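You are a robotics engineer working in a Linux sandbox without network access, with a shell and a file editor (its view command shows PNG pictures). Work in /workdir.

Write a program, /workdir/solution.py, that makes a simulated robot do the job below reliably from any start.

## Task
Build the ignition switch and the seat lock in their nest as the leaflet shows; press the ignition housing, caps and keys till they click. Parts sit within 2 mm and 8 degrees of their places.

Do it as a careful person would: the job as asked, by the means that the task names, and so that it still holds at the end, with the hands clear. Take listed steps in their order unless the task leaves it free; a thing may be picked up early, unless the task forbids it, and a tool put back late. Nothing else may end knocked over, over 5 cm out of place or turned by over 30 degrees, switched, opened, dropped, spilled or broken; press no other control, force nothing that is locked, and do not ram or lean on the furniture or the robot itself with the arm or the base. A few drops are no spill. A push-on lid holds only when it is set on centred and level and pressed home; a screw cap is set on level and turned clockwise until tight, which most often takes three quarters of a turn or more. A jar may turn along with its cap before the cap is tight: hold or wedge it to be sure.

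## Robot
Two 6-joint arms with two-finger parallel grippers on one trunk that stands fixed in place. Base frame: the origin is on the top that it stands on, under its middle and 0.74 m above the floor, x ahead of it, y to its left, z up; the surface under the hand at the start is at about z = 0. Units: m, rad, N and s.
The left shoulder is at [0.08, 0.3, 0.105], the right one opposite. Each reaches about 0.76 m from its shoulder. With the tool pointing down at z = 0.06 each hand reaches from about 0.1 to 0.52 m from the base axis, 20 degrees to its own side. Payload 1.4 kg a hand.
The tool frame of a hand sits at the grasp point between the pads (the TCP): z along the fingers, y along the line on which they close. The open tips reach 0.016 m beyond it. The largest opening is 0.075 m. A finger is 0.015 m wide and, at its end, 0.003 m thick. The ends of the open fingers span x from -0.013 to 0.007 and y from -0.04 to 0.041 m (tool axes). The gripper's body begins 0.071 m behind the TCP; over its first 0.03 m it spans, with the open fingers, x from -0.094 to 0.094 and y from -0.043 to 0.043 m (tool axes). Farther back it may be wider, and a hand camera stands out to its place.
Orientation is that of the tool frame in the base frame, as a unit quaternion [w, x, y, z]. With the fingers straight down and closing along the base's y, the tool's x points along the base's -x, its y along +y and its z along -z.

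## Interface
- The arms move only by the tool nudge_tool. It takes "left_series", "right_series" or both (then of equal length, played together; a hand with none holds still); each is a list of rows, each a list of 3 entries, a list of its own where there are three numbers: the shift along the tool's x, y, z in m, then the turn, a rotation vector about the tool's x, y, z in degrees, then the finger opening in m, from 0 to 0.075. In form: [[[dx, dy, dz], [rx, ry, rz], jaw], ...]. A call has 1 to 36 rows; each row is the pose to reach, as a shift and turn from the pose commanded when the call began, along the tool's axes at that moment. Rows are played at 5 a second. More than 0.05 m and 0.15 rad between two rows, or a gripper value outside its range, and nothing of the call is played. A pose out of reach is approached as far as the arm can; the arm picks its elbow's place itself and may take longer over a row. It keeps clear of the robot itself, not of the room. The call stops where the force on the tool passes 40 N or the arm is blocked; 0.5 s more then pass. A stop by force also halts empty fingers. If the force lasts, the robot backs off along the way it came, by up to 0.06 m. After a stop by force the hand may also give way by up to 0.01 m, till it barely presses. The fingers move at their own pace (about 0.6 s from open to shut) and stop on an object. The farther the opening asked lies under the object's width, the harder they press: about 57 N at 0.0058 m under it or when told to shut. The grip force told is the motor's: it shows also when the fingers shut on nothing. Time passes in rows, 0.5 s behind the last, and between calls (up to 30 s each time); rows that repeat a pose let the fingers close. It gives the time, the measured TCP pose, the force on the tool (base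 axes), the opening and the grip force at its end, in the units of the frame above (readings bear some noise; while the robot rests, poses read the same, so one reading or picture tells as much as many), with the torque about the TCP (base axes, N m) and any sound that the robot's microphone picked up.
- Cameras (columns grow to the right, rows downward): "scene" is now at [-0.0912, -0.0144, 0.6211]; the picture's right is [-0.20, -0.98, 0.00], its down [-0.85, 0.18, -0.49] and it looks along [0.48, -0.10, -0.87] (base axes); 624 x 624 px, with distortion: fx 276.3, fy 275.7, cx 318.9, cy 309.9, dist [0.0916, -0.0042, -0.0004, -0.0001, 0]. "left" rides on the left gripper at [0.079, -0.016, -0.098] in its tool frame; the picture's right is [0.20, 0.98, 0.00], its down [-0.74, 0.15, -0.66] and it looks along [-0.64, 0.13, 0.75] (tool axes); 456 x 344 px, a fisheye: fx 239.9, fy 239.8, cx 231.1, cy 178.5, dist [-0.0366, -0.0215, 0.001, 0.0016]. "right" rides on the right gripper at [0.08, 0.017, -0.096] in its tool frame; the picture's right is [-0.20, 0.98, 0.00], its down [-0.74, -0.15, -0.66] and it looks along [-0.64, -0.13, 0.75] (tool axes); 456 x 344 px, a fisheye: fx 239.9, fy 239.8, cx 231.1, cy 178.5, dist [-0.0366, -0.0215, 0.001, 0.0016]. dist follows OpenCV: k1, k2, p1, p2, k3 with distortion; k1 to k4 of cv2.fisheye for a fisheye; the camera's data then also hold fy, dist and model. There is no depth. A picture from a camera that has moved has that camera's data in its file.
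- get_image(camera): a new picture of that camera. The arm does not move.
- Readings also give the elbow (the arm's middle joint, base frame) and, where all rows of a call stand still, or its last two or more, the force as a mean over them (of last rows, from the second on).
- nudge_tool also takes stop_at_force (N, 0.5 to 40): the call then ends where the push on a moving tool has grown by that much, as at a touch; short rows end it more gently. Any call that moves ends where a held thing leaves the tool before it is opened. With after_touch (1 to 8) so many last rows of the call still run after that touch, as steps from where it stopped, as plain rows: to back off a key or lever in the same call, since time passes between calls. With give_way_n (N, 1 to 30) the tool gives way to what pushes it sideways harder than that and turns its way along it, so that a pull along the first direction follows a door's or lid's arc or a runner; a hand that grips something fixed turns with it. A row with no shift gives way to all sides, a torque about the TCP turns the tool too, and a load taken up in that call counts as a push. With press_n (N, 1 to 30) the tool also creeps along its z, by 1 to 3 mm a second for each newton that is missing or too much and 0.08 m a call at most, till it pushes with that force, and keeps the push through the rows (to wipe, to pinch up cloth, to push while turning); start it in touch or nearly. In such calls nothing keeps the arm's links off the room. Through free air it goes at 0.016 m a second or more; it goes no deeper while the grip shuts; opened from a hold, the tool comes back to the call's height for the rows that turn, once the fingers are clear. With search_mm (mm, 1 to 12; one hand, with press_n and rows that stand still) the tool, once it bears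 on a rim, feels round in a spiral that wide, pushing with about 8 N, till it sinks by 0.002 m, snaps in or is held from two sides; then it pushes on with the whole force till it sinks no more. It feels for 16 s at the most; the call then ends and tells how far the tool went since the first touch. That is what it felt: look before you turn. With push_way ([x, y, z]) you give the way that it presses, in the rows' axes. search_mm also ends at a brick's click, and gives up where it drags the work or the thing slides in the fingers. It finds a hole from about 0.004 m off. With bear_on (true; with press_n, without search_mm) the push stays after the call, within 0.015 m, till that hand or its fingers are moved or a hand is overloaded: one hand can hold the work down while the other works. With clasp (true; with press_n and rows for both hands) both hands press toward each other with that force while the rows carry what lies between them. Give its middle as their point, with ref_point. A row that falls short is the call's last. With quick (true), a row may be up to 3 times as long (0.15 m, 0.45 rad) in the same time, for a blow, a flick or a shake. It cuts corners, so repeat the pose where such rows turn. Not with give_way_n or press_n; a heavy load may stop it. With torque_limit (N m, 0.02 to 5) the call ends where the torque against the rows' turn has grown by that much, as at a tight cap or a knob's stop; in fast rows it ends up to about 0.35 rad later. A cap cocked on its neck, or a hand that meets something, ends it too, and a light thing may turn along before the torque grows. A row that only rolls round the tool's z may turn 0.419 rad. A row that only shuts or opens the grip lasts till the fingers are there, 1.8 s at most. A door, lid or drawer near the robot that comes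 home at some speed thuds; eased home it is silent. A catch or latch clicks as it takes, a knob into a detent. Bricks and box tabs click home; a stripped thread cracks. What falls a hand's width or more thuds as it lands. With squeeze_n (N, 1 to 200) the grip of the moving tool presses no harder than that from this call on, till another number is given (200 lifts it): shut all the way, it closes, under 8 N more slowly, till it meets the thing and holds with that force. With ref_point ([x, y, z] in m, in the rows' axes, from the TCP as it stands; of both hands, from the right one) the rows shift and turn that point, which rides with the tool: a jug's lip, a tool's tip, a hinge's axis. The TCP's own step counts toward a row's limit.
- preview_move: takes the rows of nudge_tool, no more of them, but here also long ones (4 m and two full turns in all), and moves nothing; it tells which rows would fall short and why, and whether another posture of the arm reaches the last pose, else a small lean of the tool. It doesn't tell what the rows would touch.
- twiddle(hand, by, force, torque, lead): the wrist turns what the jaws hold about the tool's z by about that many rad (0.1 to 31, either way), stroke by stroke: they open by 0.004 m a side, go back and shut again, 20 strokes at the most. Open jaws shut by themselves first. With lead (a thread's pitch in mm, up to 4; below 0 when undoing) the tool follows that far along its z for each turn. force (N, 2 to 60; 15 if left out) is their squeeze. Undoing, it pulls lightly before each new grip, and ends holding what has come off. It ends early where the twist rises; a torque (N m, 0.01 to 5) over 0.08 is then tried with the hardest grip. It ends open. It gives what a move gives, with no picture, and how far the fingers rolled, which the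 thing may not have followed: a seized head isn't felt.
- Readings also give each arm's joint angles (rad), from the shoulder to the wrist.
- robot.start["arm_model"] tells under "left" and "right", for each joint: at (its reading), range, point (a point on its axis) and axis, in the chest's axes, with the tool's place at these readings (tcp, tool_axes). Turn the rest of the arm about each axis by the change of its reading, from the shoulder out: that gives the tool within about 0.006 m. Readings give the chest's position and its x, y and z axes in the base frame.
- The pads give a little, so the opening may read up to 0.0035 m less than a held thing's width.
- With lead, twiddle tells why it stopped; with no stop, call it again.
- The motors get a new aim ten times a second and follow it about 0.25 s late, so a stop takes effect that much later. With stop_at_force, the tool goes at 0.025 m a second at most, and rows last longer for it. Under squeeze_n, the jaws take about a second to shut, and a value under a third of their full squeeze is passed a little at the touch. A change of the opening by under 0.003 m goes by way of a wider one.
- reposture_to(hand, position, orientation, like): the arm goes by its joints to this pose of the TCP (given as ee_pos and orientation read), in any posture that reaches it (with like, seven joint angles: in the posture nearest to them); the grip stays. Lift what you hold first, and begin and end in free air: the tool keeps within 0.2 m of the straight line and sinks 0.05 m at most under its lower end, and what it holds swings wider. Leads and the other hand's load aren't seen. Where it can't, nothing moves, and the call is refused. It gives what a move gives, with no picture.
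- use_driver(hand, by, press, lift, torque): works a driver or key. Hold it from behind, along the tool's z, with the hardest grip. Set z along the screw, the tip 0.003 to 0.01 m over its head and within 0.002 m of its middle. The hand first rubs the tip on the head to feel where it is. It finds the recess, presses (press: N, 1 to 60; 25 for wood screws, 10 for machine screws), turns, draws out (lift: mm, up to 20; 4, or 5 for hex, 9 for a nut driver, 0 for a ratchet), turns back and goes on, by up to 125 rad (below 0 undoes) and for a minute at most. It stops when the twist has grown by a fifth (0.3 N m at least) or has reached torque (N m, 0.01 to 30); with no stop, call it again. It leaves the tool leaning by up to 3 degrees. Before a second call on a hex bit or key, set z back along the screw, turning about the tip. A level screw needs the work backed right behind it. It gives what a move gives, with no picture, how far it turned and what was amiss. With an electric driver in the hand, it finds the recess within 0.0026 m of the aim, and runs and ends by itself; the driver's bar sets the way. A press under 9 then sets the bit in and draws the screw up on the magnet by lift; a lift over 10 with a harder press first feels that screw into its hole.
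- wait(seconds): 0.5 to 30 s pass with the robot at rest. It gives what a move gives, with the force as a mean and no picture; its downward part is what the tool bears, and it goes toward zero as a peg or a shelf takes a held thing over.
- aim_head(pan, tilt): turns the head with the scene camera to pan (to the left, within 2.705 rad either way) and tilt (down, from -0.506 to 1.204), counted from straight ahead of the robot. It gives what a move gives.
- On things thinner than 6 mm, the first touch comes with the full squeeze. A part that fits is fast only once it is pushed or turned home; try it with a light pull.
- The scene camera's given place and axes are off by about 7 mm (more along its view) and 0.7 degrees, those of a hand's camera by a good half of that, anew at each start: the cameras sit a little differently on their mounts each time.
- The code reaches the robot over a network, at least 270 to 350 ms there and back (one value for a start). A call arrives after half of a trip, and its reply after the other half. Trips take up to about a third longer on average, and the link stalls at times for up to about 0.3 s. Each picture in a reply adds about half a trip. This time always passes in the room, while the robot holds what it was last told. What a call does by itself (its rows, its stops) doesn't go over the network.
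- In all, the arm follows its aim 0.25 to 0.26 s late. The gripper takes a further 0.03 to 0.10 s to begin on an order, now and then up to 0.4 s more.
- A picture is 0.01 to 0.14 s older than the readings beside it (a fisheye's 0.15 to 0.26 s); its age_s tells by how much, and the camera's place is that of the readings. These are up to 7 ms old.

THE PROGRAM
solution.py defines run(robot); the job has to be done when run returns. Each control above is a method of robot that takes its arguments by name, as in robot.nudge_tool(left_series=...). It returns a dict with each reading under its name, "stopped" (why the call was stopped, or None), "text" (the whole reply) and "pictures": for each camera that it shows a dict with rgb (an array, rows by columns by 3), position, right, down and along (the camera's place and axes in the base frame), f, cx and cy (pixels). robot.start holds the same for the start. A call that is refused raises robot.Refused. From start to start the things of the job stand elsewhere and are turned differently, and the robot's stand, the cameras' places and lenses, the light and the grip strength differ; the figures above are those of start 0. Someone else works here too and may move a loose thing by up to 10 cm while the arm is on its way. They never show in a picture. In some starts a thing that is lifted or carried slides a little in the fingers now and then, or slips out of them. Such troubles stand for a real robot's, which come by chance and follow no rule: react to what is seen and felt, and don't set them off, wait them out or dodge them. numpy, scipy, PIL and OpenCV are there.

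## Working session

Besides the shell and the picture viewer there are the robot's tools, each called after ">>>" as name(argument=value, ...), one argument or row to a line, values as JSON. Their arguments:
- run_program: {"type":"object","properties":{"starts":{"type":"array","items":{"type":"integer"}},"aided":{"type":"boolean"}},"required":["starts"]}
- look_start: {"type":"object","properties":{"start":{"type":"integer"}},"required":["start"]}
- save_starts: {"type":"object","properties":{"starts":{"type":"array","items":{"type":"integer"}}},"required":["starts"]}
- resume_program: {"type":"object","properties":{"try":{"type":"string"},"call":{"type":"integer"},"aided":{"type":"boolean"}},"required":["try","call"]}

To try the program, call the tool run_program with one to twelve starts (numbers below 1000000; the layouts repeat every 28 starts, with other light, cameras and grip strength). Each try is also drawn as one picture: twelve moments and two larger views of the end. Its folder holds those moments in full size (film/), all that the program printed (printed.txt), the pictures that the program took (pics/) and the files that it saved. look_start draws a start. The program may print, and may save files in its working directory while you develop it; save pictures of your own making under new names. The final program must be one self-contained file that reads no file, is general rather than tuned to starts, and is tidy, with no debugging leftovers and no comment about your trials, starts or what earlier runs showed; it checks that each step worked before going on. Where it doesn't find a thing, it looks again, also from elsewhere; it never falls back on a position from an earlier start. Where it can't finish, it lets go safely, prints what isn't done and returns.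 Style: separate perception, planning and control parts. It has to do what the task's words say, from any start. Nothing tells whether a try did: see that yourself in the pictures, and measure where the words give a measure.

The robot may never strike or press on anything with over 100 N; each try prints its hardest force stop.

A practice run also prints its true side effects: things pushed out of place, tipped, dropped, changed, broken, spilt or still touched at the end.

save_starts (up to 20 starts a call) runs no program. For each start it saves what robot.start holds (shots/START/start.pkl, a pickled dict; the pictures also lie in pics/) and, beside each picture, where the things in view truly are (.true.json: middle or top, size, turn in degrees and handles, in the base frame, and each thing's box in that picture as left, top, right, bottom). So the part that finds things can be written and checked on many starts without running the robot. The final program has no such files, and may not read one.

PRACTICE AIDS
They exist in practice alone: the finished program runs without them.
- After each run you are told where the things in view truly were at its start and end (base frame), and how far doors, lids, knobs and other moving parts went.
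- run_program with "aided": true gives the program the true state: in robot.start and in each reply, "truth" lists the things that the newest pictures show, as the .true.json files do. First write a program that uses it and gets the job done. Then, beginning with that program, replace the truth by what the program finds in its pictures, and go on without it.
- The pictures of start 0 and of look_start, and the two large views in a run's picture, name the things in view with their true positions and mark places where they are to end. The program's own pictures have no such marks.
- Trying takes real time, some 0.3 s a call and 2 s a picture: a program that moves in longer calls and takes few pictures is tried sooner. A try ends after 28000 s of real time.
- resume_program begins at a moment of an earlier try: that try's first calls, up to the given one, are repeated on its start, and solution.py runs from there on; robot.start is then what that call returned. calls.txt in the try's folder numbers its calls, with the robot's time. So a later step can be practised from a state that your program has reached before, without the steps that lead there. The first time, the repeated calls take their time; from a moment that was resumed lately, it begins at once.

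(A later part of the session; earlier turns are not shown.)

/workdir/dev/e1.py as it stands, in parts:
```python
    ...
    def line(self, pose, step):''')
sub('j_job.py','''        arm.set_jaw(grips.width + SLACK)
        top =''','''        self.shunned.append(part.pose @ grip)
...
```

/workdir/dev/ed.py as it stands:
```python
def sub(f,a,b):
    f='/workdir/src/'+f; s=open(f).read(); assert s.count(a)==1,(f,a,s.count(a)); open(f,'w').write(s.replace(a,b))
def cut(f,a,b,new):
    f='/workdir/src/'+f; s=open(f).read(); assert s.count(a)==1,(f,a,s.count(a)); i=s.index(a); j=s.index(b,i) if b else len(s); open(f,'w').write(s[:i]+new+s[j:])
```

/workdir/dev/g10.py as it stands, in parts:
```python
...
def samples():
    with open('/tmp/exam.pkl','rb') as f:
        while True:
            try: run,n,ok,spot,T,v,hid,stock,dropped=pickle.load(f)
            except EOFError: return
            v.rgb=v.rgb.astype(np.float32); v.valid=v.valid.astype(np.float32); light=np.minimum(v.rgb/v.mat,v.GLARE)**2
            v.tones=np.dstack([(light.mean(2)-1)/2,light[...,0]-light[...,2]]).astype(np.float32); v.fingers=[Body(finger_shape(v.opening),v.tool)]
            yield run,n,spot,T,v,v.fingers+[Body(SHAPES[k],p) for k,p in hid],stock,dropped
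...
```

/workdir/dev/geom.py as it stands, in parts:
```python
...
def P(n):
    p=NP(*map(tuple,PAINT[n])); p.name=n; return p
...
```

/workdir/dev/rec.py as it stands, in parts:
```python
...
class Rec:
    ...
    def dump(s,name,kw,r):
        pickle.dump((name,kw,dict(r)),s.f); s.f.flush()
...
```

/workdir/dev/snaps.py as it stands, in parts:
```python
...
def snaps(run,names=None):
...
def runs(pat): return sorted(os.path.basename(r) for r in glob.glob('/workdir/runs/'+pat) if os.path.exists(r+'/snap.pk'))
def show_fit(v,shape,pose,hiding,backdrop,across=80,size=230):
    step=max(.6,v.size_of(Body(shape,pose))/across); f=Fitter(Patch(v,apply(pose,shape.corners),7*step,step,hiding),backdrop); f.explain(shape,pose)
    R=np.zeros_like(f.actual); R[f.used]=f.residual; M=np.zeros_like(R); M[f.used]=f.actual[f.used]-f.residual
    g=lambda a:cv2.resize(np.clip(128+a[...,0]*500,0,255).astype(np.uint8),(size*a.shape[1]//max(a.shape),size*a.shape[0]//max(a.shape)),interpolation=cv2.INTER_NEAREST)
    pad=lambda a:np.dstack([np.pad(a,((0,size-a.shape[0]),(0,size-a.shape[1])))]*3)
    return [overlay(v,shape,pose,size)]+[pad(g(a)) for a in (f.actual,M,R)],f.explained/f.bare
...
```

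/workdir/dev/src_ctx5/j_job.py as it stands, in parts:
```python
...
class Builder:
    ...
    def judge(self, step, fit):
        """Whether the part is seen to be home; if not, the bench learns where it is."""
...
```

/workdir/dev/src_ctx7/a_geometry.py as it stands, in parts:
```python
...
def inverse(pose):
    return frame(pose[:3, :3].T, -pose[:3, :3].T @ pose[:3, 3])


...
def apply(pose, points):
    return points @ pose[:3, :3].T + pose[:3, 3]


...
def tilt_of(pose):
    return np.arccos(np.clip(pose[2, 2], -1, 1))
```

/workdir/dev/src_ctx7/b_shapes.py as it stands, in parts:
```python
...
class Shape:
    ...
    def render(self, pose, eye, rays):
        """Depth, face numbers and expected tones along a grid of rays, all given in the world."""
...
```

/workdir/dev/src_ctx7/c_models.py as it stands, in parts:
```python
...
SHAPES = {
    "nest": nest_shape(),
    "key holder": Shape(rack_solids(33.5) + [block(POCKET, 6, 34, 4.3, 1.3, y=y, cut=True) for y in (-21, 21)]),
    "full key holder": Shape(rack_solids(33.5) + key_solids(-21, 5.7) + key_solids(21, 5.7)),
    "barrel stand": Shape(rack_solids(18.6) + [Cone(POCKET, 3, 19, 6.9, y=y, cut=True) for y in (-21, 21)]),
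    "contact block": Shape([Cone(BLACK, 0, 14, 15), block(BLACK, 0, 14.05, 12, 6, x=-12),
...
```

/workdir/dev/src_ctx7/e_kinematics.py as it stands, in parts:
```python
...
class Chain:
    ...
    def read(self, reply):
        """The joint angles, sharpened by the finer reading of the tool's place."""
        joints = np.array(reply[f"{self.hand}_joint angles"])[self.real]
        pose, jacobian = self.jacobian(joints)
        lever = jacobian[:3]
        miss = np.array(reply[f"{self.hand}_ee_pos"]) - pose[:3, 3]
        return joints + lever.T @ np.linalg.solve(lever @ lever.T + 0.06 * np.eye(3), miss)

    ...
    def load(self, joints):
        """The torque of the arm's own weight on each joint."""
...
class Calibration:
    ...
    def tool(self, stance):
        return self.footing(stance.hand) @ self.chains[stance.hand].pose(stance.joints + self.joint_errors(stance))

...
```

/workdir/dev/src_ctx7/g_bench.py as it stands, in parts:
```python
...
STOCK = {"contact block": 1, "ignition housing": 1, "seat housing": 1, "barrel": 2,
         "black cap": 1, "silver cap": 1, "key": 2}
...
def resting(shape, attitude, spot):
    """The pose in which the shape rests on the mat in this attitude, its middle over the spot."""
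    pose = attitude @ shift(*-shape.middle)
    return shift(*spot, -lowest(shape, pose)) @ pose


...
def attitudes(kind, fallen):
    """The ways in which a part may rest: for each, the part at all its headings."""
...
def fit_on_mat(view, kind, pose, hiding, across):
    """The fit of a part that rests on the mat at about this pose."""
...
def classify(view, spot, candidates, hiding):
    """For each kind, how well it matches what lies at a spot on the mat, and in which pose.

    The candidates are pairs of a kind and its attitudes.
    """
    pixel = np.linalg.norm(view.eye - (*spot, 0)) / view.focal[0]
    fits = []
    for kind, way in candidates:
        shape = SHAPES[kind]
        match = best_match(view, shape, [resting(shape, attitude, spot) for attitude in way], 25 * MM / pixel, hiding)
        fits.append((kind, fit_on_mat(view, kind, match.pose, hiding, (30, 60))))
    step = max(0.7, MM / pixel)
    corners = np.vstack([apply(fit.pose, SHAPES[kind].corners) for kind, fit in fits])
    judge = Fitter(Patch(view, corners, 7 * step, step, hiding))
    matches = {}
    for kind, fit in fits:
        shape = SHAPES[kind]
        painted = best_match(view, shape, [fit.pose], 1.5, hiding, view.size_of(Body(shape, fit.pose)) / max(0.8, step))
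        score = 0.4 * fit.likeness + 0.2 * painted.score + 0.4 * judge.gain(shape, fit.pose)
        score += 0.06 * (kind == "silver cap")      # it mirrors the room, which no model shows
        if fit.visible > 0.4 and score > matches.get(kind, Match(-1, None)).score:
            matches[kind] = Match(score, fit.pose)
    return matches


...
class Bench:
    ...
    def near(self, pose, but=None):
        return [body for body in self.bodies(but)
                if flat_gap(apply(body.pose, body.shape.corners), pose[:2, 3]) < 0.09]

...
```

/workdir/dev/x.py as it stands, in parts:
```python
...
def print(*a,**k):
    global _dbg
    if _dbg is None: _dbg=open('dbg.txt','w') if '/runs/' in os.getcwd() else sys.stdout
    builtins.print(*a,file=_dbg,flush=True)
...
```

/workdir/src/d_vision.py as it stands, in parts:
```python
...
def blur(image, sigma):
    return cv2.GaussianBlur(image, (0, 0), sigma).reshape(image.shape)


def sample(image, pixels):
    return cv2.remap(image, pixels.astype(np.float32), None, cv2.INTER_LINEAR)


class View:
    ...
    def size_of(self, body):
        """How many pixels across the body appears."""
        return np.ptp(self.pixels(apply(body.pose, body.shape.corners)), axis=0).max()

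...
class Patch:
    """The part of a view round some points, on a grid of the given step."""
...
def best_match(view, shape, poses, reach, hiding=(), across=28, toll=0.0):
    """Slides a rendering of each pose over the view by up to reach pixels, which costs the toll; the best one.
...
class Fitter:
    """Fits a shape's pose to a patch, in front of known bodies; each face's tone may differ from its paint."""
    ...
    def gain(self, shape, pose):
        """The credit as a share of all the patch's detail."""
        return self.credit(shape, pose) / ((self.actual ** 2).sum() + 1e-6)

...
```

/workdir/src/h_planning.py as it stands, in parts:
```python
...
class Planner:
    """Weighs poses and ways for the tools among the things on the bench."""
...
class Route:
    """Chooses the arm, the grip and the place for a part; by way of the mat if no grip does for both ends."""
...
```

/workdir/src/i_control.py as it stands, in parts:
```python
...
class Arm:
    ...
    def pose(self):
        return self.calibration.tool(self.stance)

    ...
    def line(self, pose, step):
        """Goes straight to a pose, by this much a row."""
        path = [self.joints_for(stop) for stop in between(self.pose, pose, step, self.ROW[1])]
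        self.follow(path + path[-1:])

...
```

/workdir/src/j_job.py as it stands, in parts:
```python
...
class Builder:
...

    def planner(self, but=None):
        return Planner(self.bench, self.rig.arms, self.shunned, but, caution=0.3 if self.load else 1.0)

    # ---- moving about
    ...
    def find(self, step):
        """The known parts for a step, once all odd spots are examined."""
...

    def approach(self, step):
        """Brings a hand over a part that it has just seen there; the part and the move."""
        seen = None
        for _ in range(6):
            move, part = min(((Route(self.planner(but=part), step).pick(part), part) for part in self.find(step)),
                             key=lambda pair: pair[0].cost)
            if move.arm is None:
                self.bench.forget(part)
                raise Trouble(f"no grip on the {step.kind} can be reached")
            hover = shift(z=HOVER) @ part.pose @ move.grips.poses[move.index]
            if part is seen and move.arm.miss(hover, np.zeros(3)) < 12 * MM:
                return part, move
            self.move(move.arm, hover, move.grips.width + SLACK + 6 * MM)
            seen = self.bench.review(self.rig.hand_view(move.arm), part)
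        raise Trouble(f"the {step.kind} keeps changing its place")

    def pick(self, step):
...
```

```bash
cd /workdir/dev; cat > e3.py <<'E'
from ed import *
sub('g_bench.py','''        match = best_match(view, shape, [resting(shape, attitude, spot) for attitude in way], 25 * MM / pixel, hiding)
''','''        poses = [resting(shape, attitude, spot) for attitude in way]
        match = best_match(view, shape, poses, 25 * MM / pixel, hiding, toll=0.12)
''')
sub('j_job.py','''    def planner(self, but=None):
        return Planner(self.bench, self.rig.arms, self.shunned, but, caution=0.3 if self.load else 1.0)
''','''    def planner(self, but=None, bold=False):
        return Planner(self.bench, self.rig.arms, self.shunned, but, caution=0.3 if self.load or bold else 1.0)
''')
sub('j_job.py','''            move, part = min(((Route(self.planner(but=part), step).pick(part), part) for part in self.find(step)),
                             key=lambda pair: pair[0].cost)
''','''            move, part = min(((self.move_for(step, part), part) for part in self.find(step)), key=lambda pair: pair[0].cost)
''')
sub('j_job.py','''    def approach(self, step):''','''    def move_for(self, step, part):
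        """The best move for a part; with less room to spare if it is hard to get at."""
        move = Route(self.planner(but=part), step).pick(part)
        if move.cost > 4 * Route.REGRIP:
            tight = Route(self.planner(but=part, bold=True), step).pick(part)
            return tight if tight.cost < move.cost - Route.REGRIP else move
        return move

    def approach(self, step):''')
E
python e3.py; cat > g11.py <<'E'
from g10 import *
out=[]; rng=np.random.default_rng(0); t0=time.time()
for run,n,spot,T,v,hid,stock,dropped in samples():
    if run[:3] in ('012','014') and not (T and T[2]>10): continue
    fallen=bool(T and T[2]>10) or rng.uniform()<.3
    pixel=np.linalg.norm(v.eye-(*spot,0))/v.focal[0]; fits=[]
    for kind in STOCK:
        for way in attitudes(kind,fallen):
            sh=SHAPES[kind]; m=best_match(v,sh,[resting(sh,a,spot) for a in way],25*MM/pixel,hid,toll=.12); fits.append((kind,fit_on_mat(v,kind,m.pose,hid,(30,60))))
    step=max(.7,MM/pixel); judge=Fitter(Patch(v,np.vstack([apply(f.pose,SHAPES[k].corners) for k,f in fits]),7*step,step,hid)); R=[]
    for kind,f in fits:
        sh=SHAPES[kind]; p=best_match(v,sh,[f.pose],1.5,hid,v.size_of(Body(sh,f.pose))/max(.8,step))
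        R.append((kind,tilt_of(f.pose)/DEG,f.likeness,p.score,judge.gain(sh,f.pose),f.visible,np.linalg.norm(apply(f.pose,sh.middle)[:2]-(T[3][:2] if T else spot))/MM))
    out.append((run,n,spot,T and T[0],T[2] if T else 0,fallen,pixel,float(np.mean(judge.actual**2)),R))
    if len(out)%10==0: pickle.dump(out,open('/tmp/g11.pkl','wb'))
pickle.dump(out,open('/tmp/g11.pkl','wb')); print('done',len(out),time.time()-t0)
E
(OMP_NUM_THREADS=1 nohup nice python g11.py > /tmp/g11.log 2>&1 &) ; cd ..; python dev/mk.py dev; sleep 20; cat /tmp/g11.log
```

```text
(no output)
```

>>> run_program(
  starts=[1010,19],
  aided=true,
)

```text
start 1010: the program ran to its end; ended at 183 s after 63 calls; force stops 0; side effects: sc block is still touched; picture: runs/023_start1010/film.png
truly, at the start (base frame, m): contact block middle [0.128, -0.039, 0.01], turned 64.0 degrees; seat lock housing middle [0.37, -0.18, 0.015], turned -51.0 degrees; greased barrel middle [0.014, 0.177, 0.017], turned -120.0 degrees; greased barrel middle [0.389, 0.05, 0.017], turned 139.0 degrees; ignition housing middle [0.165, 0.129, 0.015], turned 80.0 degrees; black face cap middle [0.278, -0.111, 0.008], turned -128.0 degrees; silver face cap middle [0.271, 0.152, 0.008], turned 87.0 degrees; scooter key middle [0.283, -0.231, 0.031], turned -90.0 degrees; scooter key middle [0.283, -0.273, 0.031], turned -90.0 degrees; stock carton middle [0.6, 0.48, 0.045], turned -84.0 degrees; stock carton middle [0.61, -0.47, 0.045], turned -94.0 degrees; leaflet middle [0.549, 0.045, 0.133], turned -85.0 degrees
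truly, at the end (base frame, m): contact block middle [0.405, -0.055, 0.122], turned -56.0 degrees; seat lock housing middle [0.37, -0.18, 0.015], turned -51.0 degrees; greased barrel middle [0.014, 0.177, 0.017], turned -120.0 degrees; greased barrel middle [0.389, 0.05, 0.017], turned 139.0 degrees; ignition housing middle [0.165, 0.129, 0.015], turned 80.0 degrees; black face cap middle [0.278, -0.111, 0.008], turned -128.0 degrees; silver face cap middle [0.271, 0.152, 0.008], turned 87.0 degrees; scooter key middle [0.283, -0.231, 0.031], turned -90.0 degrees; scooter key middle [0.283, -0.273, 0.031], turned -90.0 degrees; leaflet middle [0.549, 0.045, 0.133], turned -85.0 degrees; stock carton middle [0.6, 0.48, 0.045], turned -84.0 degrees
ABORTED

start 19: the program ran to its end; ended at 832 s after 274 calls; force stops 0; side effects: none; picture: runs/023_start19/film.png
truly, at the start (base frame, m): contact block middle [0.213, 0.036, 0.01], turned 105.0 degrees; seat lock housing middle [0.409, 0.089, 0.015], turned -110.0 degrees; greased barrel middle [0.317, 0.475, 0.017], turned 171.0 degrees; ignition housing middle [0.206, 0.201, 0.015], turned 102.0 degrees; black face cap middle [0.15, 0.176, 0.008], turned -34.0 degrees; silver face cap middle [0.165, -0.179, 0.008], turned -94.0 degrees; scooter key middle [0.333, -0.081, 0.031], turned -90.0 degrees; scooter key middle [0.333, -0.123, 0.031], turned -90.0 degrees; leaflet middle [0.569, 0.169, 0.133], turned -90.0 degrees; stock carton middle [0.66, -0.32, 0.045], turned -94.0 degrees; stock carton middle [0.65, 0.63, 0.045], turned -84.0 degrees
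truly, at the end (base frame, m): contact block middle [0.293, 0.18, 0.016], turned -91.0 degrees; seat lock housing middle [0.301, 0.106, 0.021], turned -89.0 degrees; greased barrel middle [0.298, 0.18, 0.04], turned 85.0 degrees; greased barrel middle [0.124, 0.346, 0.017], turned 3.0 degrees; ignition housing middle [0.298, 0.18, 0.035], turned 90.0 degrees; black face cap middle [0.15, 0.176, 0.008], turned -34.0 degrees; silver face cap middle [0.165, -0.179, 0.008], turned -94.0 degrees; scooter key middle [0.333, -0.081, 0.031], turned -90.0 degrees; scooter key middle [0.333, -0.123, 0.031], turned -90.0 degrees; stock carton middle [0.66, -0.32, 0.045], turned -94.0 degrees
ABORTED
```

```bash
cd /workdir; tail -n 26 runs/023_start1010/dbg.txt | cut -c1-190; echo; awk '/== seat lock barrel/,0' runs/023_start19/dbg.txt | cut -c1-190 | head -50; cat /tmp/g11.log
```

```text
  examine #31 [-132.  -30.] d 237 contac 0.90 silver 0.71 seat h 0.58 {err [ 0.1  3.4 -0.9] yaw -0 tilt 0/0}
 look at [ 135. -188.] 97s
  examine #34 [ 135. -188.] d 106 seat h 0.70 igniti 0.54 silver 0.51 {err [ 1.  -0.2  0.7] yaw 1 tilt 0/0}
 look at [  32. -113.] 112s
  examine #36 [  32. -113.] d 107 black  0.66 silver 0.41 igniti 0.32 {err [ 1.   0.6 -0.4] yaw -7 tilt 0/0}
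 look at [ 332. -370.] 119s
  examine #38 [ 332. -370.] d 175 contac 0.30 black  0.28 silver 0.11 BLANK
  examine #40 [-120.  -34.] d 106 contac 0.92 silver 0.57 igniti 0.28 {err [-0.2  0.4 -1.2] yaw -5 tilt 0/0}
 grip right cost 5.8 lean 20 > 20  136s
  pinpoint #44 True 0.86 {err [ 0.2  0.8 -1. ] yaw -0 tilt 0/0}
  pinpoint #46 True 0.84 {err [ 0.   0.9 -1. ] yaw -0 tilt 0/0}
  taken #49 open 28.7 0.49 [ 0.1  0.1  0.1  1.5 -1.4 -6.2] {err [ 0.5  1.3 -1.2] yaw 1 tilt 2/0}
  in hand #52 0.55 SLID open 28.7 [-1.9  0.4 -2.8 -0.3 -0.8 -3.2] {err [1.4 0.3 4.5] yaw 5 tilt 2/0} T [ 4.3 -3.1 13.3]
  in hand #56 0.22 SLID open 28.7 [ 0.2  0.3 -3.5 -0.1 -0.7  0.1] {err [1.  0.2 7.3] yaw 5 tilt 2/1} T [ 4.9 -2.8 12.5]
  in hand #60 0.46 SLID open 28.7 [-1.5 -0.2 -5.1  0.2 16.1 -0.4] {err [-0.4 -0.2 13.1] yaw 5 tilt 16/1} T [ 4.  -2.6 12.3]
!! contact block: the contact block cannot be put down as it is held; trying again [60 174s]
!! contact block: the contact block cannot be put down as it is held; trying again [61 178s]
!! contact block: the contact block cannot be put down as it is held; trying again [62 180s]
!! contact block: the contact block cannot be put down as it is held; trying again [63 182s]
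!! contact block: the contact block cannot be put down as it is held; trying again [63 182s]
!! contact block: the contact block cannot be put down as it is held; trying again [63 182s]
!! contact block: the contact block cannot be put down as it is held; trying again [63 182s]
!! contact block: the contact block cannot be put down as it is held; trying again [63 182s]
!! contact block: the contact block cannot be put down as it is held; trying again [63 182s]
== abort call 63 182s
END 182s

== seat lock barrel call 121 296s
 look at [ 20. 331.] 296s
survey ['nest', 'leaflet', 'barrel stand', 'key holder'] 2 []
 look at [ -5. 383.] 304s
 look at [ 42. 360.] 309s
 look at [-145.  250.] 312s
  examine #131 [-175.  205.] d 39 barrel 0.91 black  0.38 silver 0.21 {err [-0.7  2.5 -0. ] yaw 0 tilt 0/0}
  examine #133 [-175.  201.] d 16 barrel 0.87 black  0.38 silver 0.26 {err [-0.7  3.  -1. ] yaw -2 tilt 0/0}
!! seat lock barrel: no grip on the barrel can be reached; trying again [133 323s]
 look at [-175.  201.] 326s
 look at [-175.  201.] 326s
survey ['nest', 'leaflet', 'barrel stand', 'key holder'] 2 []
 look at [-157.  212.] 330s
 look at [-208.  295.] 335s
 look at [-175.  198.] 341s
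 look at [-172.  162.] 341s
 look at [-175.  240.] 352s
  examine #146 [-175.  240.] d 77 black  0.10 silver 0.03 barrel 0.01 BLANK
 look at [ -5. 383.] 362s
 look at [-265.  265.] 369s
 look at [-288.  117.] 375s
 look at [-188.   60.] 387s
 look at [-227.   37.] 390s
  examine #157 [-242.  -85.] d 73 barrel 0.14 black  0.11 silver 0.06 BLANK
 look at [-182.  510.] 393s
 look at [-275.   37.] 404s
 look at [-15. 450.] 414s
 look at [-258.  -95.] 425s
 look at [-230. -133.] 434s
 look at [157. 515.] 437s
 look at [-235. -180.] 447s
 look at [225. 262.] 457s
 look at [-280. -215.] 468s
 look at [  78. -218.] 479s
 look at [292. 395.] 493s
 look at [-188. -335.] 503s
 look at [-277. -338.] 511s
 look at [395. 200.] 523s
 look at [395. 147.] 523s
 look at [395.  95.] 523s
 look at [397. 250.] 523s
 look at [395.  42.] 523s
 look at [-182. -390.] 523s
 look at [395. -10.] 532s
 look at [395. -62.] 532s
 look at [-172. -435.] 532s
 look at [ 395. -115.] 535s
 look at [  55. -518.] 535s
 look at [ 395. -167.] 550s
 look at [-178. -483.] 550s
```

```bash
cd /workdir/dev; cat > g12.py <<'E'
from snaps import *
rows=[]
for name,b,v,args in snaps(sys.argv[1],['as_taken','in_hand']):
    if v.n not in map(int,sys.argv[2:]): continue
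    l=args[0]; r=getattr(b,name)(v,l); pose=v.tool@r.held; hid=v.fingers*(l.kind!='key')
    ims,lk=show_fit(v,SHAPES[l.kind],pose,hid,b.near(pose)); T=min((t for t in v.truth if t[0]==l.kind),key=lambda t:np.linalg.norm(t[3]-pose[:3,3]))
    print(v.n,round(lk,2),(apply(inverse(v.tool),apply(pose,SHAPES[l.kind].middle))/MM).round(1),(apply(inverse(v.tool),T[3])/MM).round(1))
    rows.append(np.hstack([cv2.resize(v.rgb.astype(np.uint8),(305,230))]+ims))
cv2.imwrite('/tmp/a.png',np.vstack(rows)[...,::-1])
E
python g12.py 023_start1010 49 52 56 60; grep -n '"contact block"' -A6 ../src/c_models.py; sed -n '/^class Fitter/,/^def fit_pose/p' ../src/d_vision.py
```

```text
49 0.48 [ 3.4 -3.  12.3] [ 4.  -2.1 10.7]
52 0.54 [ 1.4 -2.8  9.5] [ 4.3 -3.1 13.3]
56 0.22 [ 1.6 -2.4  6.1] [ 4.9 -2.8 12.5]
60 0.49 [ 0.1 -2.6 -0.1] [ 4.  -2.6 12.3]
87:    "contact block": Shape([Cone(BLACK, 0, 14, 15), block(BLACK, 0, 14.05, 12, 6, x=-12),
88-                            Cone(CREAM, 14, 19, 10), block(SLOT, 15.5, 20, 2.2, 4.3, cut=True)]),
89-    "ignition housing": Shape(housing_solids(14.05, 22, 10.7) + ear_solids(0, 5, 22, 7.3, 3.35)),
90-    "seat housing": Shape(housing_solids(11, 23, 9.25) + ear_solids(9.4, 11.9, 15.4, 5.35, 2.6)
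91-                          + [block(ZINC, 0, 12.2, 4.5, 4, x=12.5)]),
92-    "barrel": Shape([block(GREASED, 0, 3, 1.5, 4), Cone(GREASED, 3, 29.4, 6.2), Cone(BLUE, 29.4, 32.4, 7.5),
93-                     Cone(GREASED, 32.4, 34, 6.7), block(HOLLOW, 28, 35, 4, 1.27, cut=True)]),
class Fitter:
    """Fits a shape's pose to a patch, in front of known bodies; each face's tone may differ from its paint."""

    SHARPNESS = 0.8         # blur of the lens, in pixels
    SURROUND = 3.0          # tones are compared with their surroundings over so many grid steps
    PAINT_SPREAD = 0.2
    SHEEN = 0.4             # how much a tone may vary across its face, against the paint's spread
    NOISE = 0.02
    CORRELATION = 12        # so many neighbouring pixels count as one reading

    def __init__(self, patch, backdrop=()):
        self.patch = patch
        self.sigma = np.hypot(0.6, self.SHARPNESS / patch.step)
        self.actual = patch.detail(blur(patch.tones, 0.6), self.SURROUND)
        along_u, along_v = np.gradient(patch.rays, axis=1), np.gradient(patch.rays, axis=0)
        area = (np.cross(along_u, along_v) * patch.rays).sum(2, keepdims=True) + 1e-12
        self.dual = np.cross(along_v, patch.rays) / area, np.cross(patch.rays, along_u) / area
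        size = patch.valid.shape
        self.far_depth, self.far_face = np.full(size, 9, np.float32), np.full(size, -1)
        self.far_tones = np.zeros((*size, 2), np.float32)
        for number, body in enumerate(backdrop, 1):
            depth, face, tones = body.shape.render(body.pose, patch.view.eye, patch.rays)
            nearer = depth < self.far_depth
            self.far_depth[nearer], self.far_tones[nearer] = depth[nearer], tones[nearer]
            self.far_face[nearer] = face[nearer] + 200 * number

    def _layers(self, face):
        """For each face that matters its mask, and for the larger ones two ramps across it."""
        counts = np.bincount(face[self.used] + 1, minlength=2)[1:]
        self.faces = np.argsort(-counts)[:min(30, max(1, (counts >= 3).sum()))]
        masks = (face[..., None] == self.faces).astype(np.float32)
        layers, large = [masks], masks[..., :max(1, min(12, (counts >= 30).sum()))]
        for ramp in np.indices(face.shape, np.float32)[..., None]:
            area = large.sum((0, 1)) + 1e-6
            ramp = (ramp - (ramp * large).sum((0, 1)) / area) * large
            layers.append(ramp * self.SHEEN / np.sqrt((ramp ** 2).sum((0, 1)) / area + 1))
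        return np.dstack(layers)

    def explain(self, shape, pose):
        """Renders the shape and chooses the faces' tones; keeps what the pose step needs."""
        patch = self.patch
        depth, face, tones = shape.render(pose, patch.view.eye, patch.rays)
        self.body = (face >= 0) & (depth < self.far_depth + 0.3 * MM)
        self.depth = np.where(self.body, depth, 9).astype(np.float32)
        covered = cv2.dilate(((face >= 0) & ~self.body).astype(np.float32), np.ones((3, 3)))
        self.used = cv2.dilate(self.body.astype(np.float32), np.ones((5, 5))) * patch.valid > covered
        tones = np.where(self.body[..., None], tones, self.far_tones)
        layers = blur(np.dstack([tones, self._layers(np.where(self.body, face, self.far_face))]), self.sigma)
        detail = patch.detail(layers, self.SURROUND)[self.used]
        actual, self.basis = self.actual[self.used], detail[:, 2:]
        stiffness = np.eye(self.basis.shape[1]) * self.CORRELATION * (self.NOISE / self.PAINT_SPREAD) ** 2
        self.weight = np.ones(len(actual), np.float32)
        for _ in range(2):
            self.inverse = np.linalg.inv((self.basis.T * self.weight) @ self.basis + stiffness)
            self.repaint = self.inverse @ ((self.basis.T * self.weight) @ (actual - detail[:, :2]))
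            self.residual = actual - detail[:, :2] - self.basis @ self.repaint
            error = (self.residual ** 2).sum(1)
            self.noise = np.median(np.append(error, 0)) + self.NOISE ** 2 / 4
            self.weight = 1 / (1 + error / (9 * self.noise))
        self.image = (layers[..., :2] + layers[..., 2:] @ self.repaint).astype(np.float32)
        behind = self.far_tones + (self.far_face[..., None] == self.faces) @ self.repaint[:len(self.faces)]
        self.behind = blur(behind.astype(np.float32), self.sigma)
        self.bare = ((actual - patch.detail(self.behind, self.SURROUND)[self.used]) ** 2).sum() + 1e-6
        self.explained = self.bare - error.sum()

    def credit(self, shape, pose):
        """How much detail the shape explains, less the cost of repainting it."""
        self.explain(shape, pose)
        return self.explained - (self.repaint ** 2).sum() * self.CORRELATION * (self.NOISE / self.PAINT_SPREAD) ** 2

    def gain(self, shape, pose):
        """The credit as a share of all the patch's detail."""
        return self.credit(shape, pose) / ((self.actual ** 2).sum() + 1e-6)

    def slopes(self, pose):
        """How the used pixels change with a twist of the pose in its own axes."""
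        patch = self.patch
        depth = cv2.erode(self.depth, np.ones((5, 5)))[..., None]
        free = 1 - blur(self.body.astype(np.float32), self.sigma)[..., None]
        pull = sum((np.gradient(self.image, axis=axis) - free * np.gradient(self.behind, axis=axis))[..., None]
                   * (dual / depth)[:, :, None] for axis, dual in zip((1, 0), self.dual)) @ pose[:3, :3]
        points = apply(inverse(pose), patch.view.eye + patch.rays * np.minimum(depth, 1))
        slopes = -np.concatenate([pull, np.cross(points[:, :, None], pull)], -1)
        slopes = slopes.reshape(*depth.shape[:2], 12).astype(np.float32)
        return patch.detail(slopes, self.SURROUND)[self.used].reshape(-1, 2, 6)

    def normal_equations(self, slopes):
        matrix, vector = 0, 0
        for channel in range(2):
            weighted = slopes[:, channel].T.astype(float) * self.weight
            coupling = weighted @ self.basis
            matrix += weighted @ slopes[:, channel] - coupling @ self.inverse @ coupling.T
            vector += weighted @ self.residual[:, channel]
        scale = 1 / (self.noise * self.CORRELATION)
        return matrix * scale, vector * scale


def fit_pose(view, shape, pose, spread, hiding=(), backdrop=(), start=None, across=(30, 70), misfit=np.zeros((6, 6))):
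```

View /tmp/a.png

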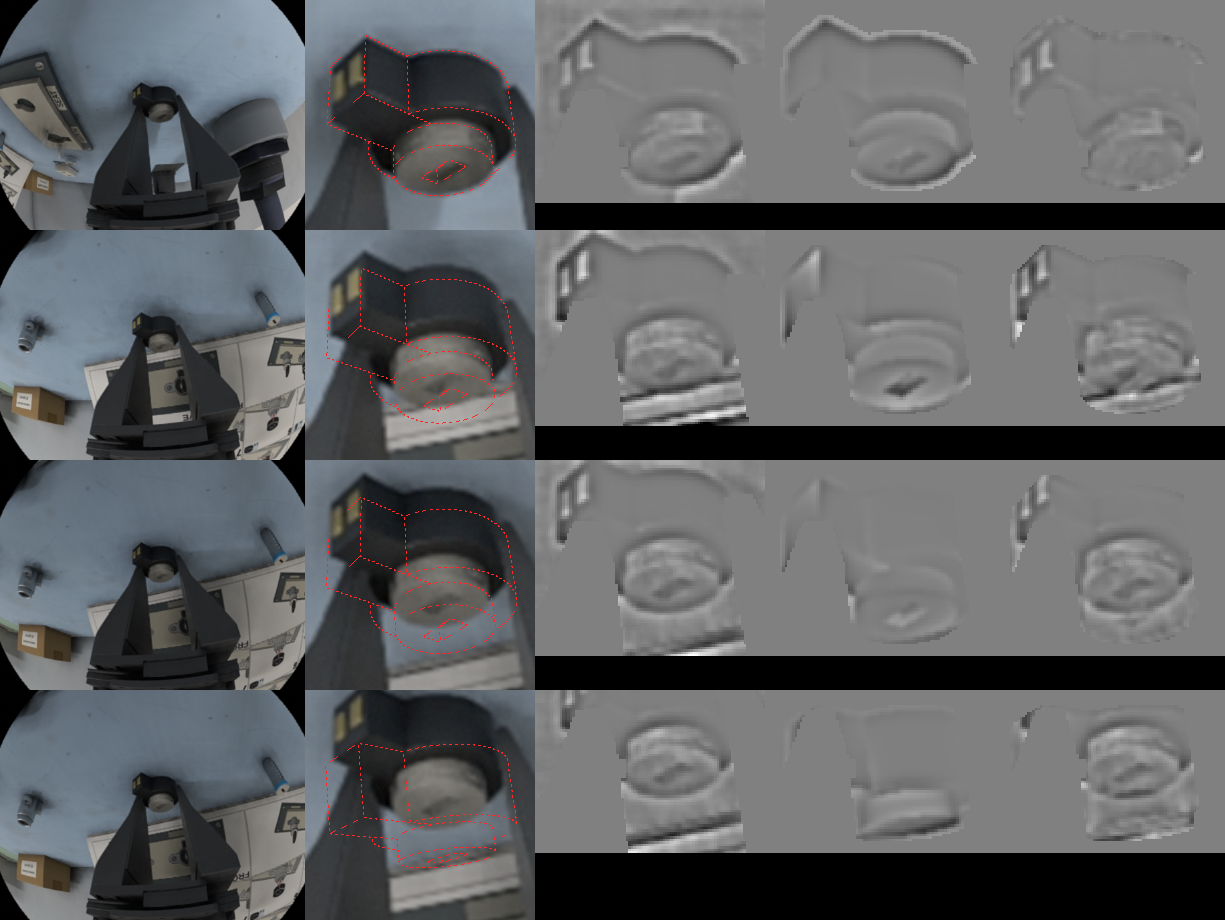

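```bash
cd /workdir/dev; sed -n '/^class Patch/,/^def best_match/p' ../src/d_vision.py; sed -n 1,22p ../src/c_models.py; cat > g13.py <<'E'
from snaps import *
def drift(ref,v,kind,held):
    sh=SHAPES[kind]; pose=ref.tool@held; P=Patch(ref,apply(pose,sh.corners),2,1,ref.fingers*(kind!='key'))
    mask=cv2.erode(((sh.render(pose,ref.eye,P.rays)[1]>=0)*P.valid).astype(np.float32),np.ones((3,3)))
    def det(v):
        L=np.log(v.rgb+8); L=np.dstack([L.mean(2),2*(L[...,0]-L[...,2])]); return blur(L,.7)
    H,W=mask.shape; S=14; grid=P.low+np.dstack(np.mgrid[-S:H+S,-S:W+S][::-1])
    a,b=(np.dstack([sample(det(x)[...,k],grid) for k in (0,1)]) for x in (ref,v))
    def hp(im): 
        im=im*mask[...,None]; return (im-blur(im,3)/(blur(mask,3)[...,None]+1e-3))*mask[...,None]
    A=hp(a[S:-S,S:-S]); sc=np.zeros((2*S+1,7))
    for i in range(2*S+1):
        for j in range(-3,4):
            Bq=hp(b[i:i+H,S+j:S+j+W]); sc[i,j+3]=(A*Bq).sum()/np.sqrt((A**2).sum()*(Bq**2).sum()+1e-9)
    i,j=np.unravel_index(sc.argmax(),sc.shape); far=sc.copy(); far[S-2:S+3]=-1
    return i-S,j-3,sc.max(),sc[S,3],far.max()
from collections import defaultdict
St=defaultdict(list)
for run in runs('01[5-9]*')+runs('02*'):
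    ref=None; log=open(f'/workdir/runs/{run}/dbg.txt').read()
    for name,b,v,args in snaps(run,['as_taken','in_hand']):
        l=args[0]
        if name=='as_taken': ref=v; held=None; continue
        if ref is None: continue
        held=l.taken if held is None else held
        r=drift(ref,v,l.kind,held); line=next((x for x in log.split('\n') if 'in hand #%d '%v.n in x),'')
        St[l.kind].append(r)
        if abs(r[0])>1 or abs(r[1])>1 or 'SLID' in line or r[3]<.3: print(run[:3],run[9:],v.n,l.kind[:6],np.round(r,2),'op %.1f'%((v.opening-ref.opening)/MM),line[14:62])
for k,R in St.items(): R=np.array(R); print(k,len(R),np.percentile(R[:,3],[5,25,50]).round(2),np.percentile(R[:,3]-R[:,4],[5,25,50]).round(2))
E
timeout 500 python g13.py | cut -c1-130 > /tmp/g13.txt; wc -l /tmp/g13.txt; tail -n 70 /tmp/g13.txt
```

```text
class Patch:
    """The part of a view round some points, on a grid of the given step."""

    def __init__(self, view, points, margin, step, hiding=()):
        pixels = view.pixels(points)
        size = np.array(view.valid.shape[::-1])
        self.low = np.clip(pixels.min(0) - margin, -20, size - 10)
        self.step, self.view = step, view
        high = np.clip(pixels.max(0) + margin, self.low + 12 * step, size + 20)
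        self.grid = np.dstack(np.meshgrid(*(np.arange(a, b, step) for a, b in zip(self.low, high))))
        self.rays = view.rays(self.grid).astype(np.float32)
        self.tones = sample(blur(view.tones, 0.45 * step) if step > 1.2 else view.tones, self.grid)
        valid = sample(view.valid, self.grid) > 0.99
        for body in hiding:
            valid &= body.shape.render(body.pose, view.eye, self.rays)[1] < 0
        self.valid = cv2.erode(valid.astype(np.float32), np.ones((2 * int(np.ceil(2 / step)) + 1,) * 2))

    def detail(self, image, sigma):
        """The image less its surroundings, judged from the valid pixels alone."""
        valid = self.valid[..., None]
        return (image - blur(image * valid, sigma) / (blur(valid, sigma) + 1e-3)) * valid


Match = namedtuple("Match", "score pose")
score_of = attrgetter("score")


def best_match(view, shape, poses, reach, hiding=(), across=28, toll=0.0):
BLACK = Paint((-0.21, 0.0), (-0.23, 0.0))
HOLLOW = Paint((-0.24, -0.04), (-0.27, -0.05))
FINGER = Paint((-0.38, 0.0), (-0.41, 0.07))
SLATE = Paint((-0.23, 0.0), (-0.15, 0.09))
CREAM = Paint((0.03, 0.34), (0.41, 0.83))
POCKET = Paint((0.0, 0.3), (-0.13, 0.12))
LABEL = Paint((0.13, 0.44), (0.14, 0.51))
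SLOT = Paint((-0.04, 0.22), (0.01, 0.29))
STEEL = Paint((0.0, 0.1), (0.2, 0.35))
ZINC = Paint((0.0, 0.04), (0.1, 0.19))
BORE = Paint((-0.15, 0.0), (-0.2, -0.03))
GLINT = Paint((-0.08, 0.05), (0.28, 0.3))
CHROME = Paint((-0.06, 0.0), (0.02, 0.25))
GREASED = Paint((-0.17, 0.0), (-0.05, 0.34))
BLUE = Paint((-0.15, -0.44), (-0.08, -0.2))


def finger_shape(opening):
    """Both fingers in the tool's frame."""
    # z, the back and the front along x, the inner and the outer face along y
    sections = [(-66, -50, 7.4, 3.1, 24), (-47.3, -47.2, 7.4, 3.1, 21.9), (-7, -23.7, 7, 0.3, 6.4), (16, -4.7, 7, 0, 3)]
    solids = []
3 /tmp/g13.txt
017 20 98 contac [0.   0.   0.81 0.81 0.24] op 0.0 0.11 SLID open 26.9 [ 0.1 -0.  -0.7  0.  -1.2  0
017 20 116 contac [0.   0.   0.86 0.86 0.16] op 0.0  0.04 SLID open 26.9 [-1.3  1.5 -3.6  0.2 -0.5  
021 1010 148 seat h [0.   2.   0.48 0.46 0.13] op 0.0  0.72 SLID open 20.4 [ 0.7  0.2 -2.3 -0.  -0.   Traceback (most recent call last):
  File "/workdir/dev/g13.py", line 20, in <module>
    ref=None; log=open(f'/workdir/runs/{run}/dbg.txt').read()
                  ~~~~^^^^^^^^^^^^^^^^^^^^^^^^^^^^^^^^
FileNotFoundError: [Errno 2] No such file or directory: '/workdir/runs/022_start19/dbg.txt'
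```

```bash
cd /workdir/dev; sed -i "s|runs('01\[5-9\]\*')+runs('02\*'):|[r for r in runs('01[5-9]*')+runs('02*') if os.path.exists(f'/workdir/runs/{r}/dbg.txt')]:|" g13.py; timeout 500 python g13.py | cut -c1-130; grep -c SLID ../runs/01[4-9]*/dbg.txt ../runs/02*/dbg.txt | grep -v ':0'; cat /tmp/g11.log; grep -l 'taken #' ../runs/*/dbg.txt | wc -l
```

```text
017 20 98 contac [0.   0.   0.81 0.81 0.24] op 0.0 0.11 SLID open 26.9 [ 0.1 -0.  -0.7  0.  -1.2  0
017 20 116 contac [0.   0.   0.86 0.86 0.16] op 0.0  0.04 SLID open 26.9 [-1.3  1.5 -3.6  0.2 -0.5  
021 1010 148 seat h [0.   2.   0.48 0.46 0.13] op 0.0  0.72 SLID open 20.4 [ 0.7  0.2 -2.3 -0.  -0.   
023 1010 52 contac [0.   0.   0.87 0.87 0.42] op 0.0 0.55 SLID open 28.7 [-1.9  0.4 -2.8 -0.3 -0.8 -3
023 1010 56 contac [0.   0.   0.87 0.87 0.42] op 0.0 0.22 SLID open 28.7 [ 0.2  0.3 -3.5 -0.1 -0.7  0
023 1010 60 contac [0.   0.   0.87 0.87 0.41] op 0.0 0.46 SLID open 28.7 [-1.5 -0.2 -5.1  0.2 16.1 -0
contact block 40 [0.7  0.78 0.84] [0.33 0.38 0.42]
ignition housing 19 [0.58 0.64 0.71] [0.42 0.44 0.46]
seat housing 11 [0.45 0.58 0.7 ] [0.31 0.41 0.52]
barrel 15 [0.95 0.96 0.96] [0.68 0.75 0.79]
black cap 2 [0.69 0.71 0.72] [0.43 0.44 0.45]
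silver cap 2 [0.86 0.87 0.89] [0.61 0.66 0.71]
key 6 [0.91 0.94 0.94] [0.23 0.23 0.24]
../runs/015_start16/dbg.txt:2
../runs/015_start17/dbg.txt:2
../runs/015_start20/dbg.txt:3
../runs/015_start23/dbg.txt:1
../runs/015_start9/dbg.txt:1
../runs/017_start20/dbg.txt:2
../runs/021_start1010/dbg.txt:1
../runs/023_start1010/dbg.txt:3
8
```

```bash
cd /workdir; grep -h -B2 -A1 SLID runs/015_start{16,17,20,23,9}/dbg.txt | grep -v 'sight\|^--' | cut -c1-150; python - <<'E'
import pickle
print(len(pickle.load(open('/tmp/g11.pkl','rb'))))
E
sed -n '/^class Shape/,$p' src/b_shapes.py | head -60; grep -n '^def block\|^class Cone\|^def \|^class ' -A1 src/b_shapes.py | head -30
```

```text
  pinpoint #92 True 0.76 {err [-1.6 -0.5 -0.9] yaw -0 tilt 0/0}
  opening 19.3
  in hand #96 [0.2, 0.59] SLID [ 2.9  0.8  9.1  0.4 -7.6  1. ] {err [-1.  -4.9 12.7] yaw -0 tilt 7/0} T [-0.9 -1.1 31.4]
  in hand #98 [0.82, 0.43]  [-0.1  0.1  1.8  0.   1.   0. ] {err [ 0.3 -3.4 10.4] yaw 0 tilt 1/6} T [-1.1  0.1 30.4]
  in hand #102 [0.58, 0.8] SLID [-4.6 -0.6  6.4  0.  -0.2 -0.1] {err [ 0.1 -0.8  2. ] yaw 0 tilt 1/0} T [-1.9  0.2 28.8]
  pinpoint #192 True 0.56 {err [2.  2.3 0.7] yaw 6 tilt 0/0}
  opening 22.7
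  in hand #196 [0.58, 0.66] SLID [-0.6  0.1 -0.8  0.  -1.8  0. ] {err [0.9 1.9 1.4] yaw 6 tilt 2/0} T [-0.2 -2.  14. ]
  in hand #243 [0.94, 0.92]  [-0.5 -0.   0.1  0.  -0.7 -0.7] {err [-0.   0.4  0. ] yaw 1 tilt 1/1} T [-0.4 -0.4 25.3]
  in hand #245 [0.56, 0.77] SLID [-0.3 -0.1  0.5  0.1 -3.2  0.1] {err [ 1.2  0.9 -0.4] yaw 1 tilt 3/1} T [-0.3 -1.1 25.3]
  in hand #236 [0.93, 0.94]  [-0.8 -0.4 -0.3 -0.  -0.8  2.6] {err [ 0.2 -0.6  1.3] yaw -3 tilt 1/1} T [-0.   0.3 27.6]
  in hand #238 [0.21, 0.74] SLID [-1.   0.2  1.4  0.3 -7.3 -5.4] {err [ 3.3  0.3 -1.2] yaw 3 tilt 7/1} T [ 0.2 -0.3 26.4]
  in hand #240 [0.76, 0.85] SLID [ 0.1 -0.1  0.4  0.6  3.6 -1.5] {err [ 1.4 -0.7 -2.1] yaw 5 tilt 3/8} T [-0.3  0.3 26.2]
  in hand #244 [0.81, 0.92] SLID [ 0.9 -0.3 -1.3 -0.3  3.2  6.2] {err [0.5 0.2 0.3] yaw -2 tilt 3/5} T [ 0.1 -0.9 27. ]
  in hand #105 [0.78, 0.78]  [-0.3  0.1  0.1 -0.  -0.2  0. ] {err [0.5 0.5 0.2] yaw -1 tilt 0/0} T [-1.8 -2.5 16.5]
  in hand #109 [0.61, 0.7] SLID [-0.7 -0.2  0.5  0.3 -1.9  0.2] {err [ 1.1  1.4 -1. ] yaw -1 tilt 2/0} T [-1.5 -2.7 15.9]
  pinpoint #214 True 0.41 {err [-0.3 -0.2 -0.1] yaw -0 tilt 0/0}
  opening 5.7
  in hand #218 [0.36, 0.87] SLID [-2.5  0.1  0.3 -0.1 -1.2 -2. ] {err [ 2.   0.2 -1.3] yaw 2 tilt 1/0} T [-0.  -0.1 25.6]
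!! ignition key: the key cannot be put down as it is held; trying again
230
class Shape:
    """A union of solids, less those that are cuts."""

    def __init__(self, solids):
        self.solids = solids
        self.cut = np.array([s.cut for s in solids])
        self.first_face = np.cumsum([0] + [len(s.faces) for s in solids])
        self.faces = np.array([f for s in solids for f in s.faces], np.float32)
        self.faces[:, :4] *= np.array([1 - 2 * s.cut for s in solids for _ in s.faces])[:, None]
        self.paints = np.array([s.paint for s in solids for _ in s.faces], np.float32)
        self.hulls = [s.corners for s in solids if not s.cut]
        self.corners = np.vstack(self.hulls)
        self.low, self.high = self.corners.min(0), self.corners.max(0)
        self.middle = (self.low + self.high) / 2
        self.bounds = Wedge(None, *([z / MM, *np.c_[self.low, self.high][:2].ravel() / MM * 1.05]
                                    for z in (self.low[2], self.high[2])))

    def contains(self, points):
        inside = np.array([solid.contains(points) for solid in self.solids])
        return inside[~self.cut].any(0) & ~inside[self.cut].any(0)

    @cached_property
    def centre(self):
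        """The centre of its volume."""
        points = np.array(list(product(*(np.arange(low + MM / 2, high, MM) for low, high in zip(self.low, self.high)))))
        return points[self.contains(points)].mean(0)

    def cast(self, eye, rays):
        """For rays (3 x n) from the eye: the distance to the first face, and its number or -1."""
        depth, face = np.full(rays.shape[1], 9, np.float32), np.full(rays.shape[1], -1)
        enter, leave = self.bounds.span(eye, rays)[:2]
        near = np.flatnonzero(enter < leave)
        rays = np.ascontiguousarray(rays[:, near])
        enter, leave, face_in, face_out = (np.array(v) for v in zip(*(s.span(eye, rays) for s in self.solids)))
        cut = self.cut[:, None]
        hits = np.where(cut, leave, enter)
        behind = hits[:, None] + np.float32(2e-6)
        inside = (behind > enter) & (behind < leave)
        real = (enter < leave) & (hits > 0) & inside[:, ~self.cut].any(1) & ~inside[:, self.cut].any(1)
        solid, ray = np.where(real, hits, 9).argmin(0), np.arange(len(near))
        met = real[solid, ray]
        depth[near[met]] = hits[solid, ray][met]
        face[near[met]] = (self.first_face[solid] + np.where(cut, face_out, face_in)[solid, ray])[met]
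        return depth, face

    def render(self, pose, eye, rays):
        """Depth, face numbers and expected tones along a grid of rays, all given in the world."""
        eye = apply(inverse(pose), eye)
        local = pose[:3, :3].T.astype(np.float32) @ rays.reshape(-1, 3).T + 1e-9
        depth, face = self.cast(eye, local)
        met = np.flatnonzero(face >= 0)
        faces, ray = self.faces[face[met]], local[:, met].T
        normal = faces[:, :3].copy()
        normal[:, :2] += faces[:, 3:4] * unit(eye[:2] + ray[:, :2] * depth[met, None] - faces[:, 4:])
        mirrored = ray - 2 * (ray * normal).sum(1, keepdims=True) * normal
        sky = np.clip(0.5 + 1.5 * mirrored @ pose[2, :3], 0, 1)[:, None]
        tones = np.zeros((len(face), 2), np.float32)
        tones[met] = self.paints[face[met], 0] * (1 - sky) + self.paints[face[met], 1] * sky
        grid = rays.shape[:-1]
        return depth.reshape(grid), face.reshape(grid), tones.reshape(*grid, 2)
9:class Cone:
10-    """An upright cone frustum or cylinder; with cut, a hole of that form."""
--
51:class Wedge:
52-    """The solid between two level rectangles, each (z, least x, most x, least y, most y)."""
--
84:def block(paint, z0, z1, half_x, half_y, x=0, y=0, cut=False):
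85-    sides = (x - half_x, x + half_x, y - half_y, y + half_y)
--
89:class Shape:
90-    """A union of solids, less those that are cuts."""
--
154:def hulls_of(bodies):
155-    """The corners of all convex pieces of the bodies, in the world."""
--
159:def grown(hull, margin):
160-    """The corners of a convex piece with a margin all round."""
```

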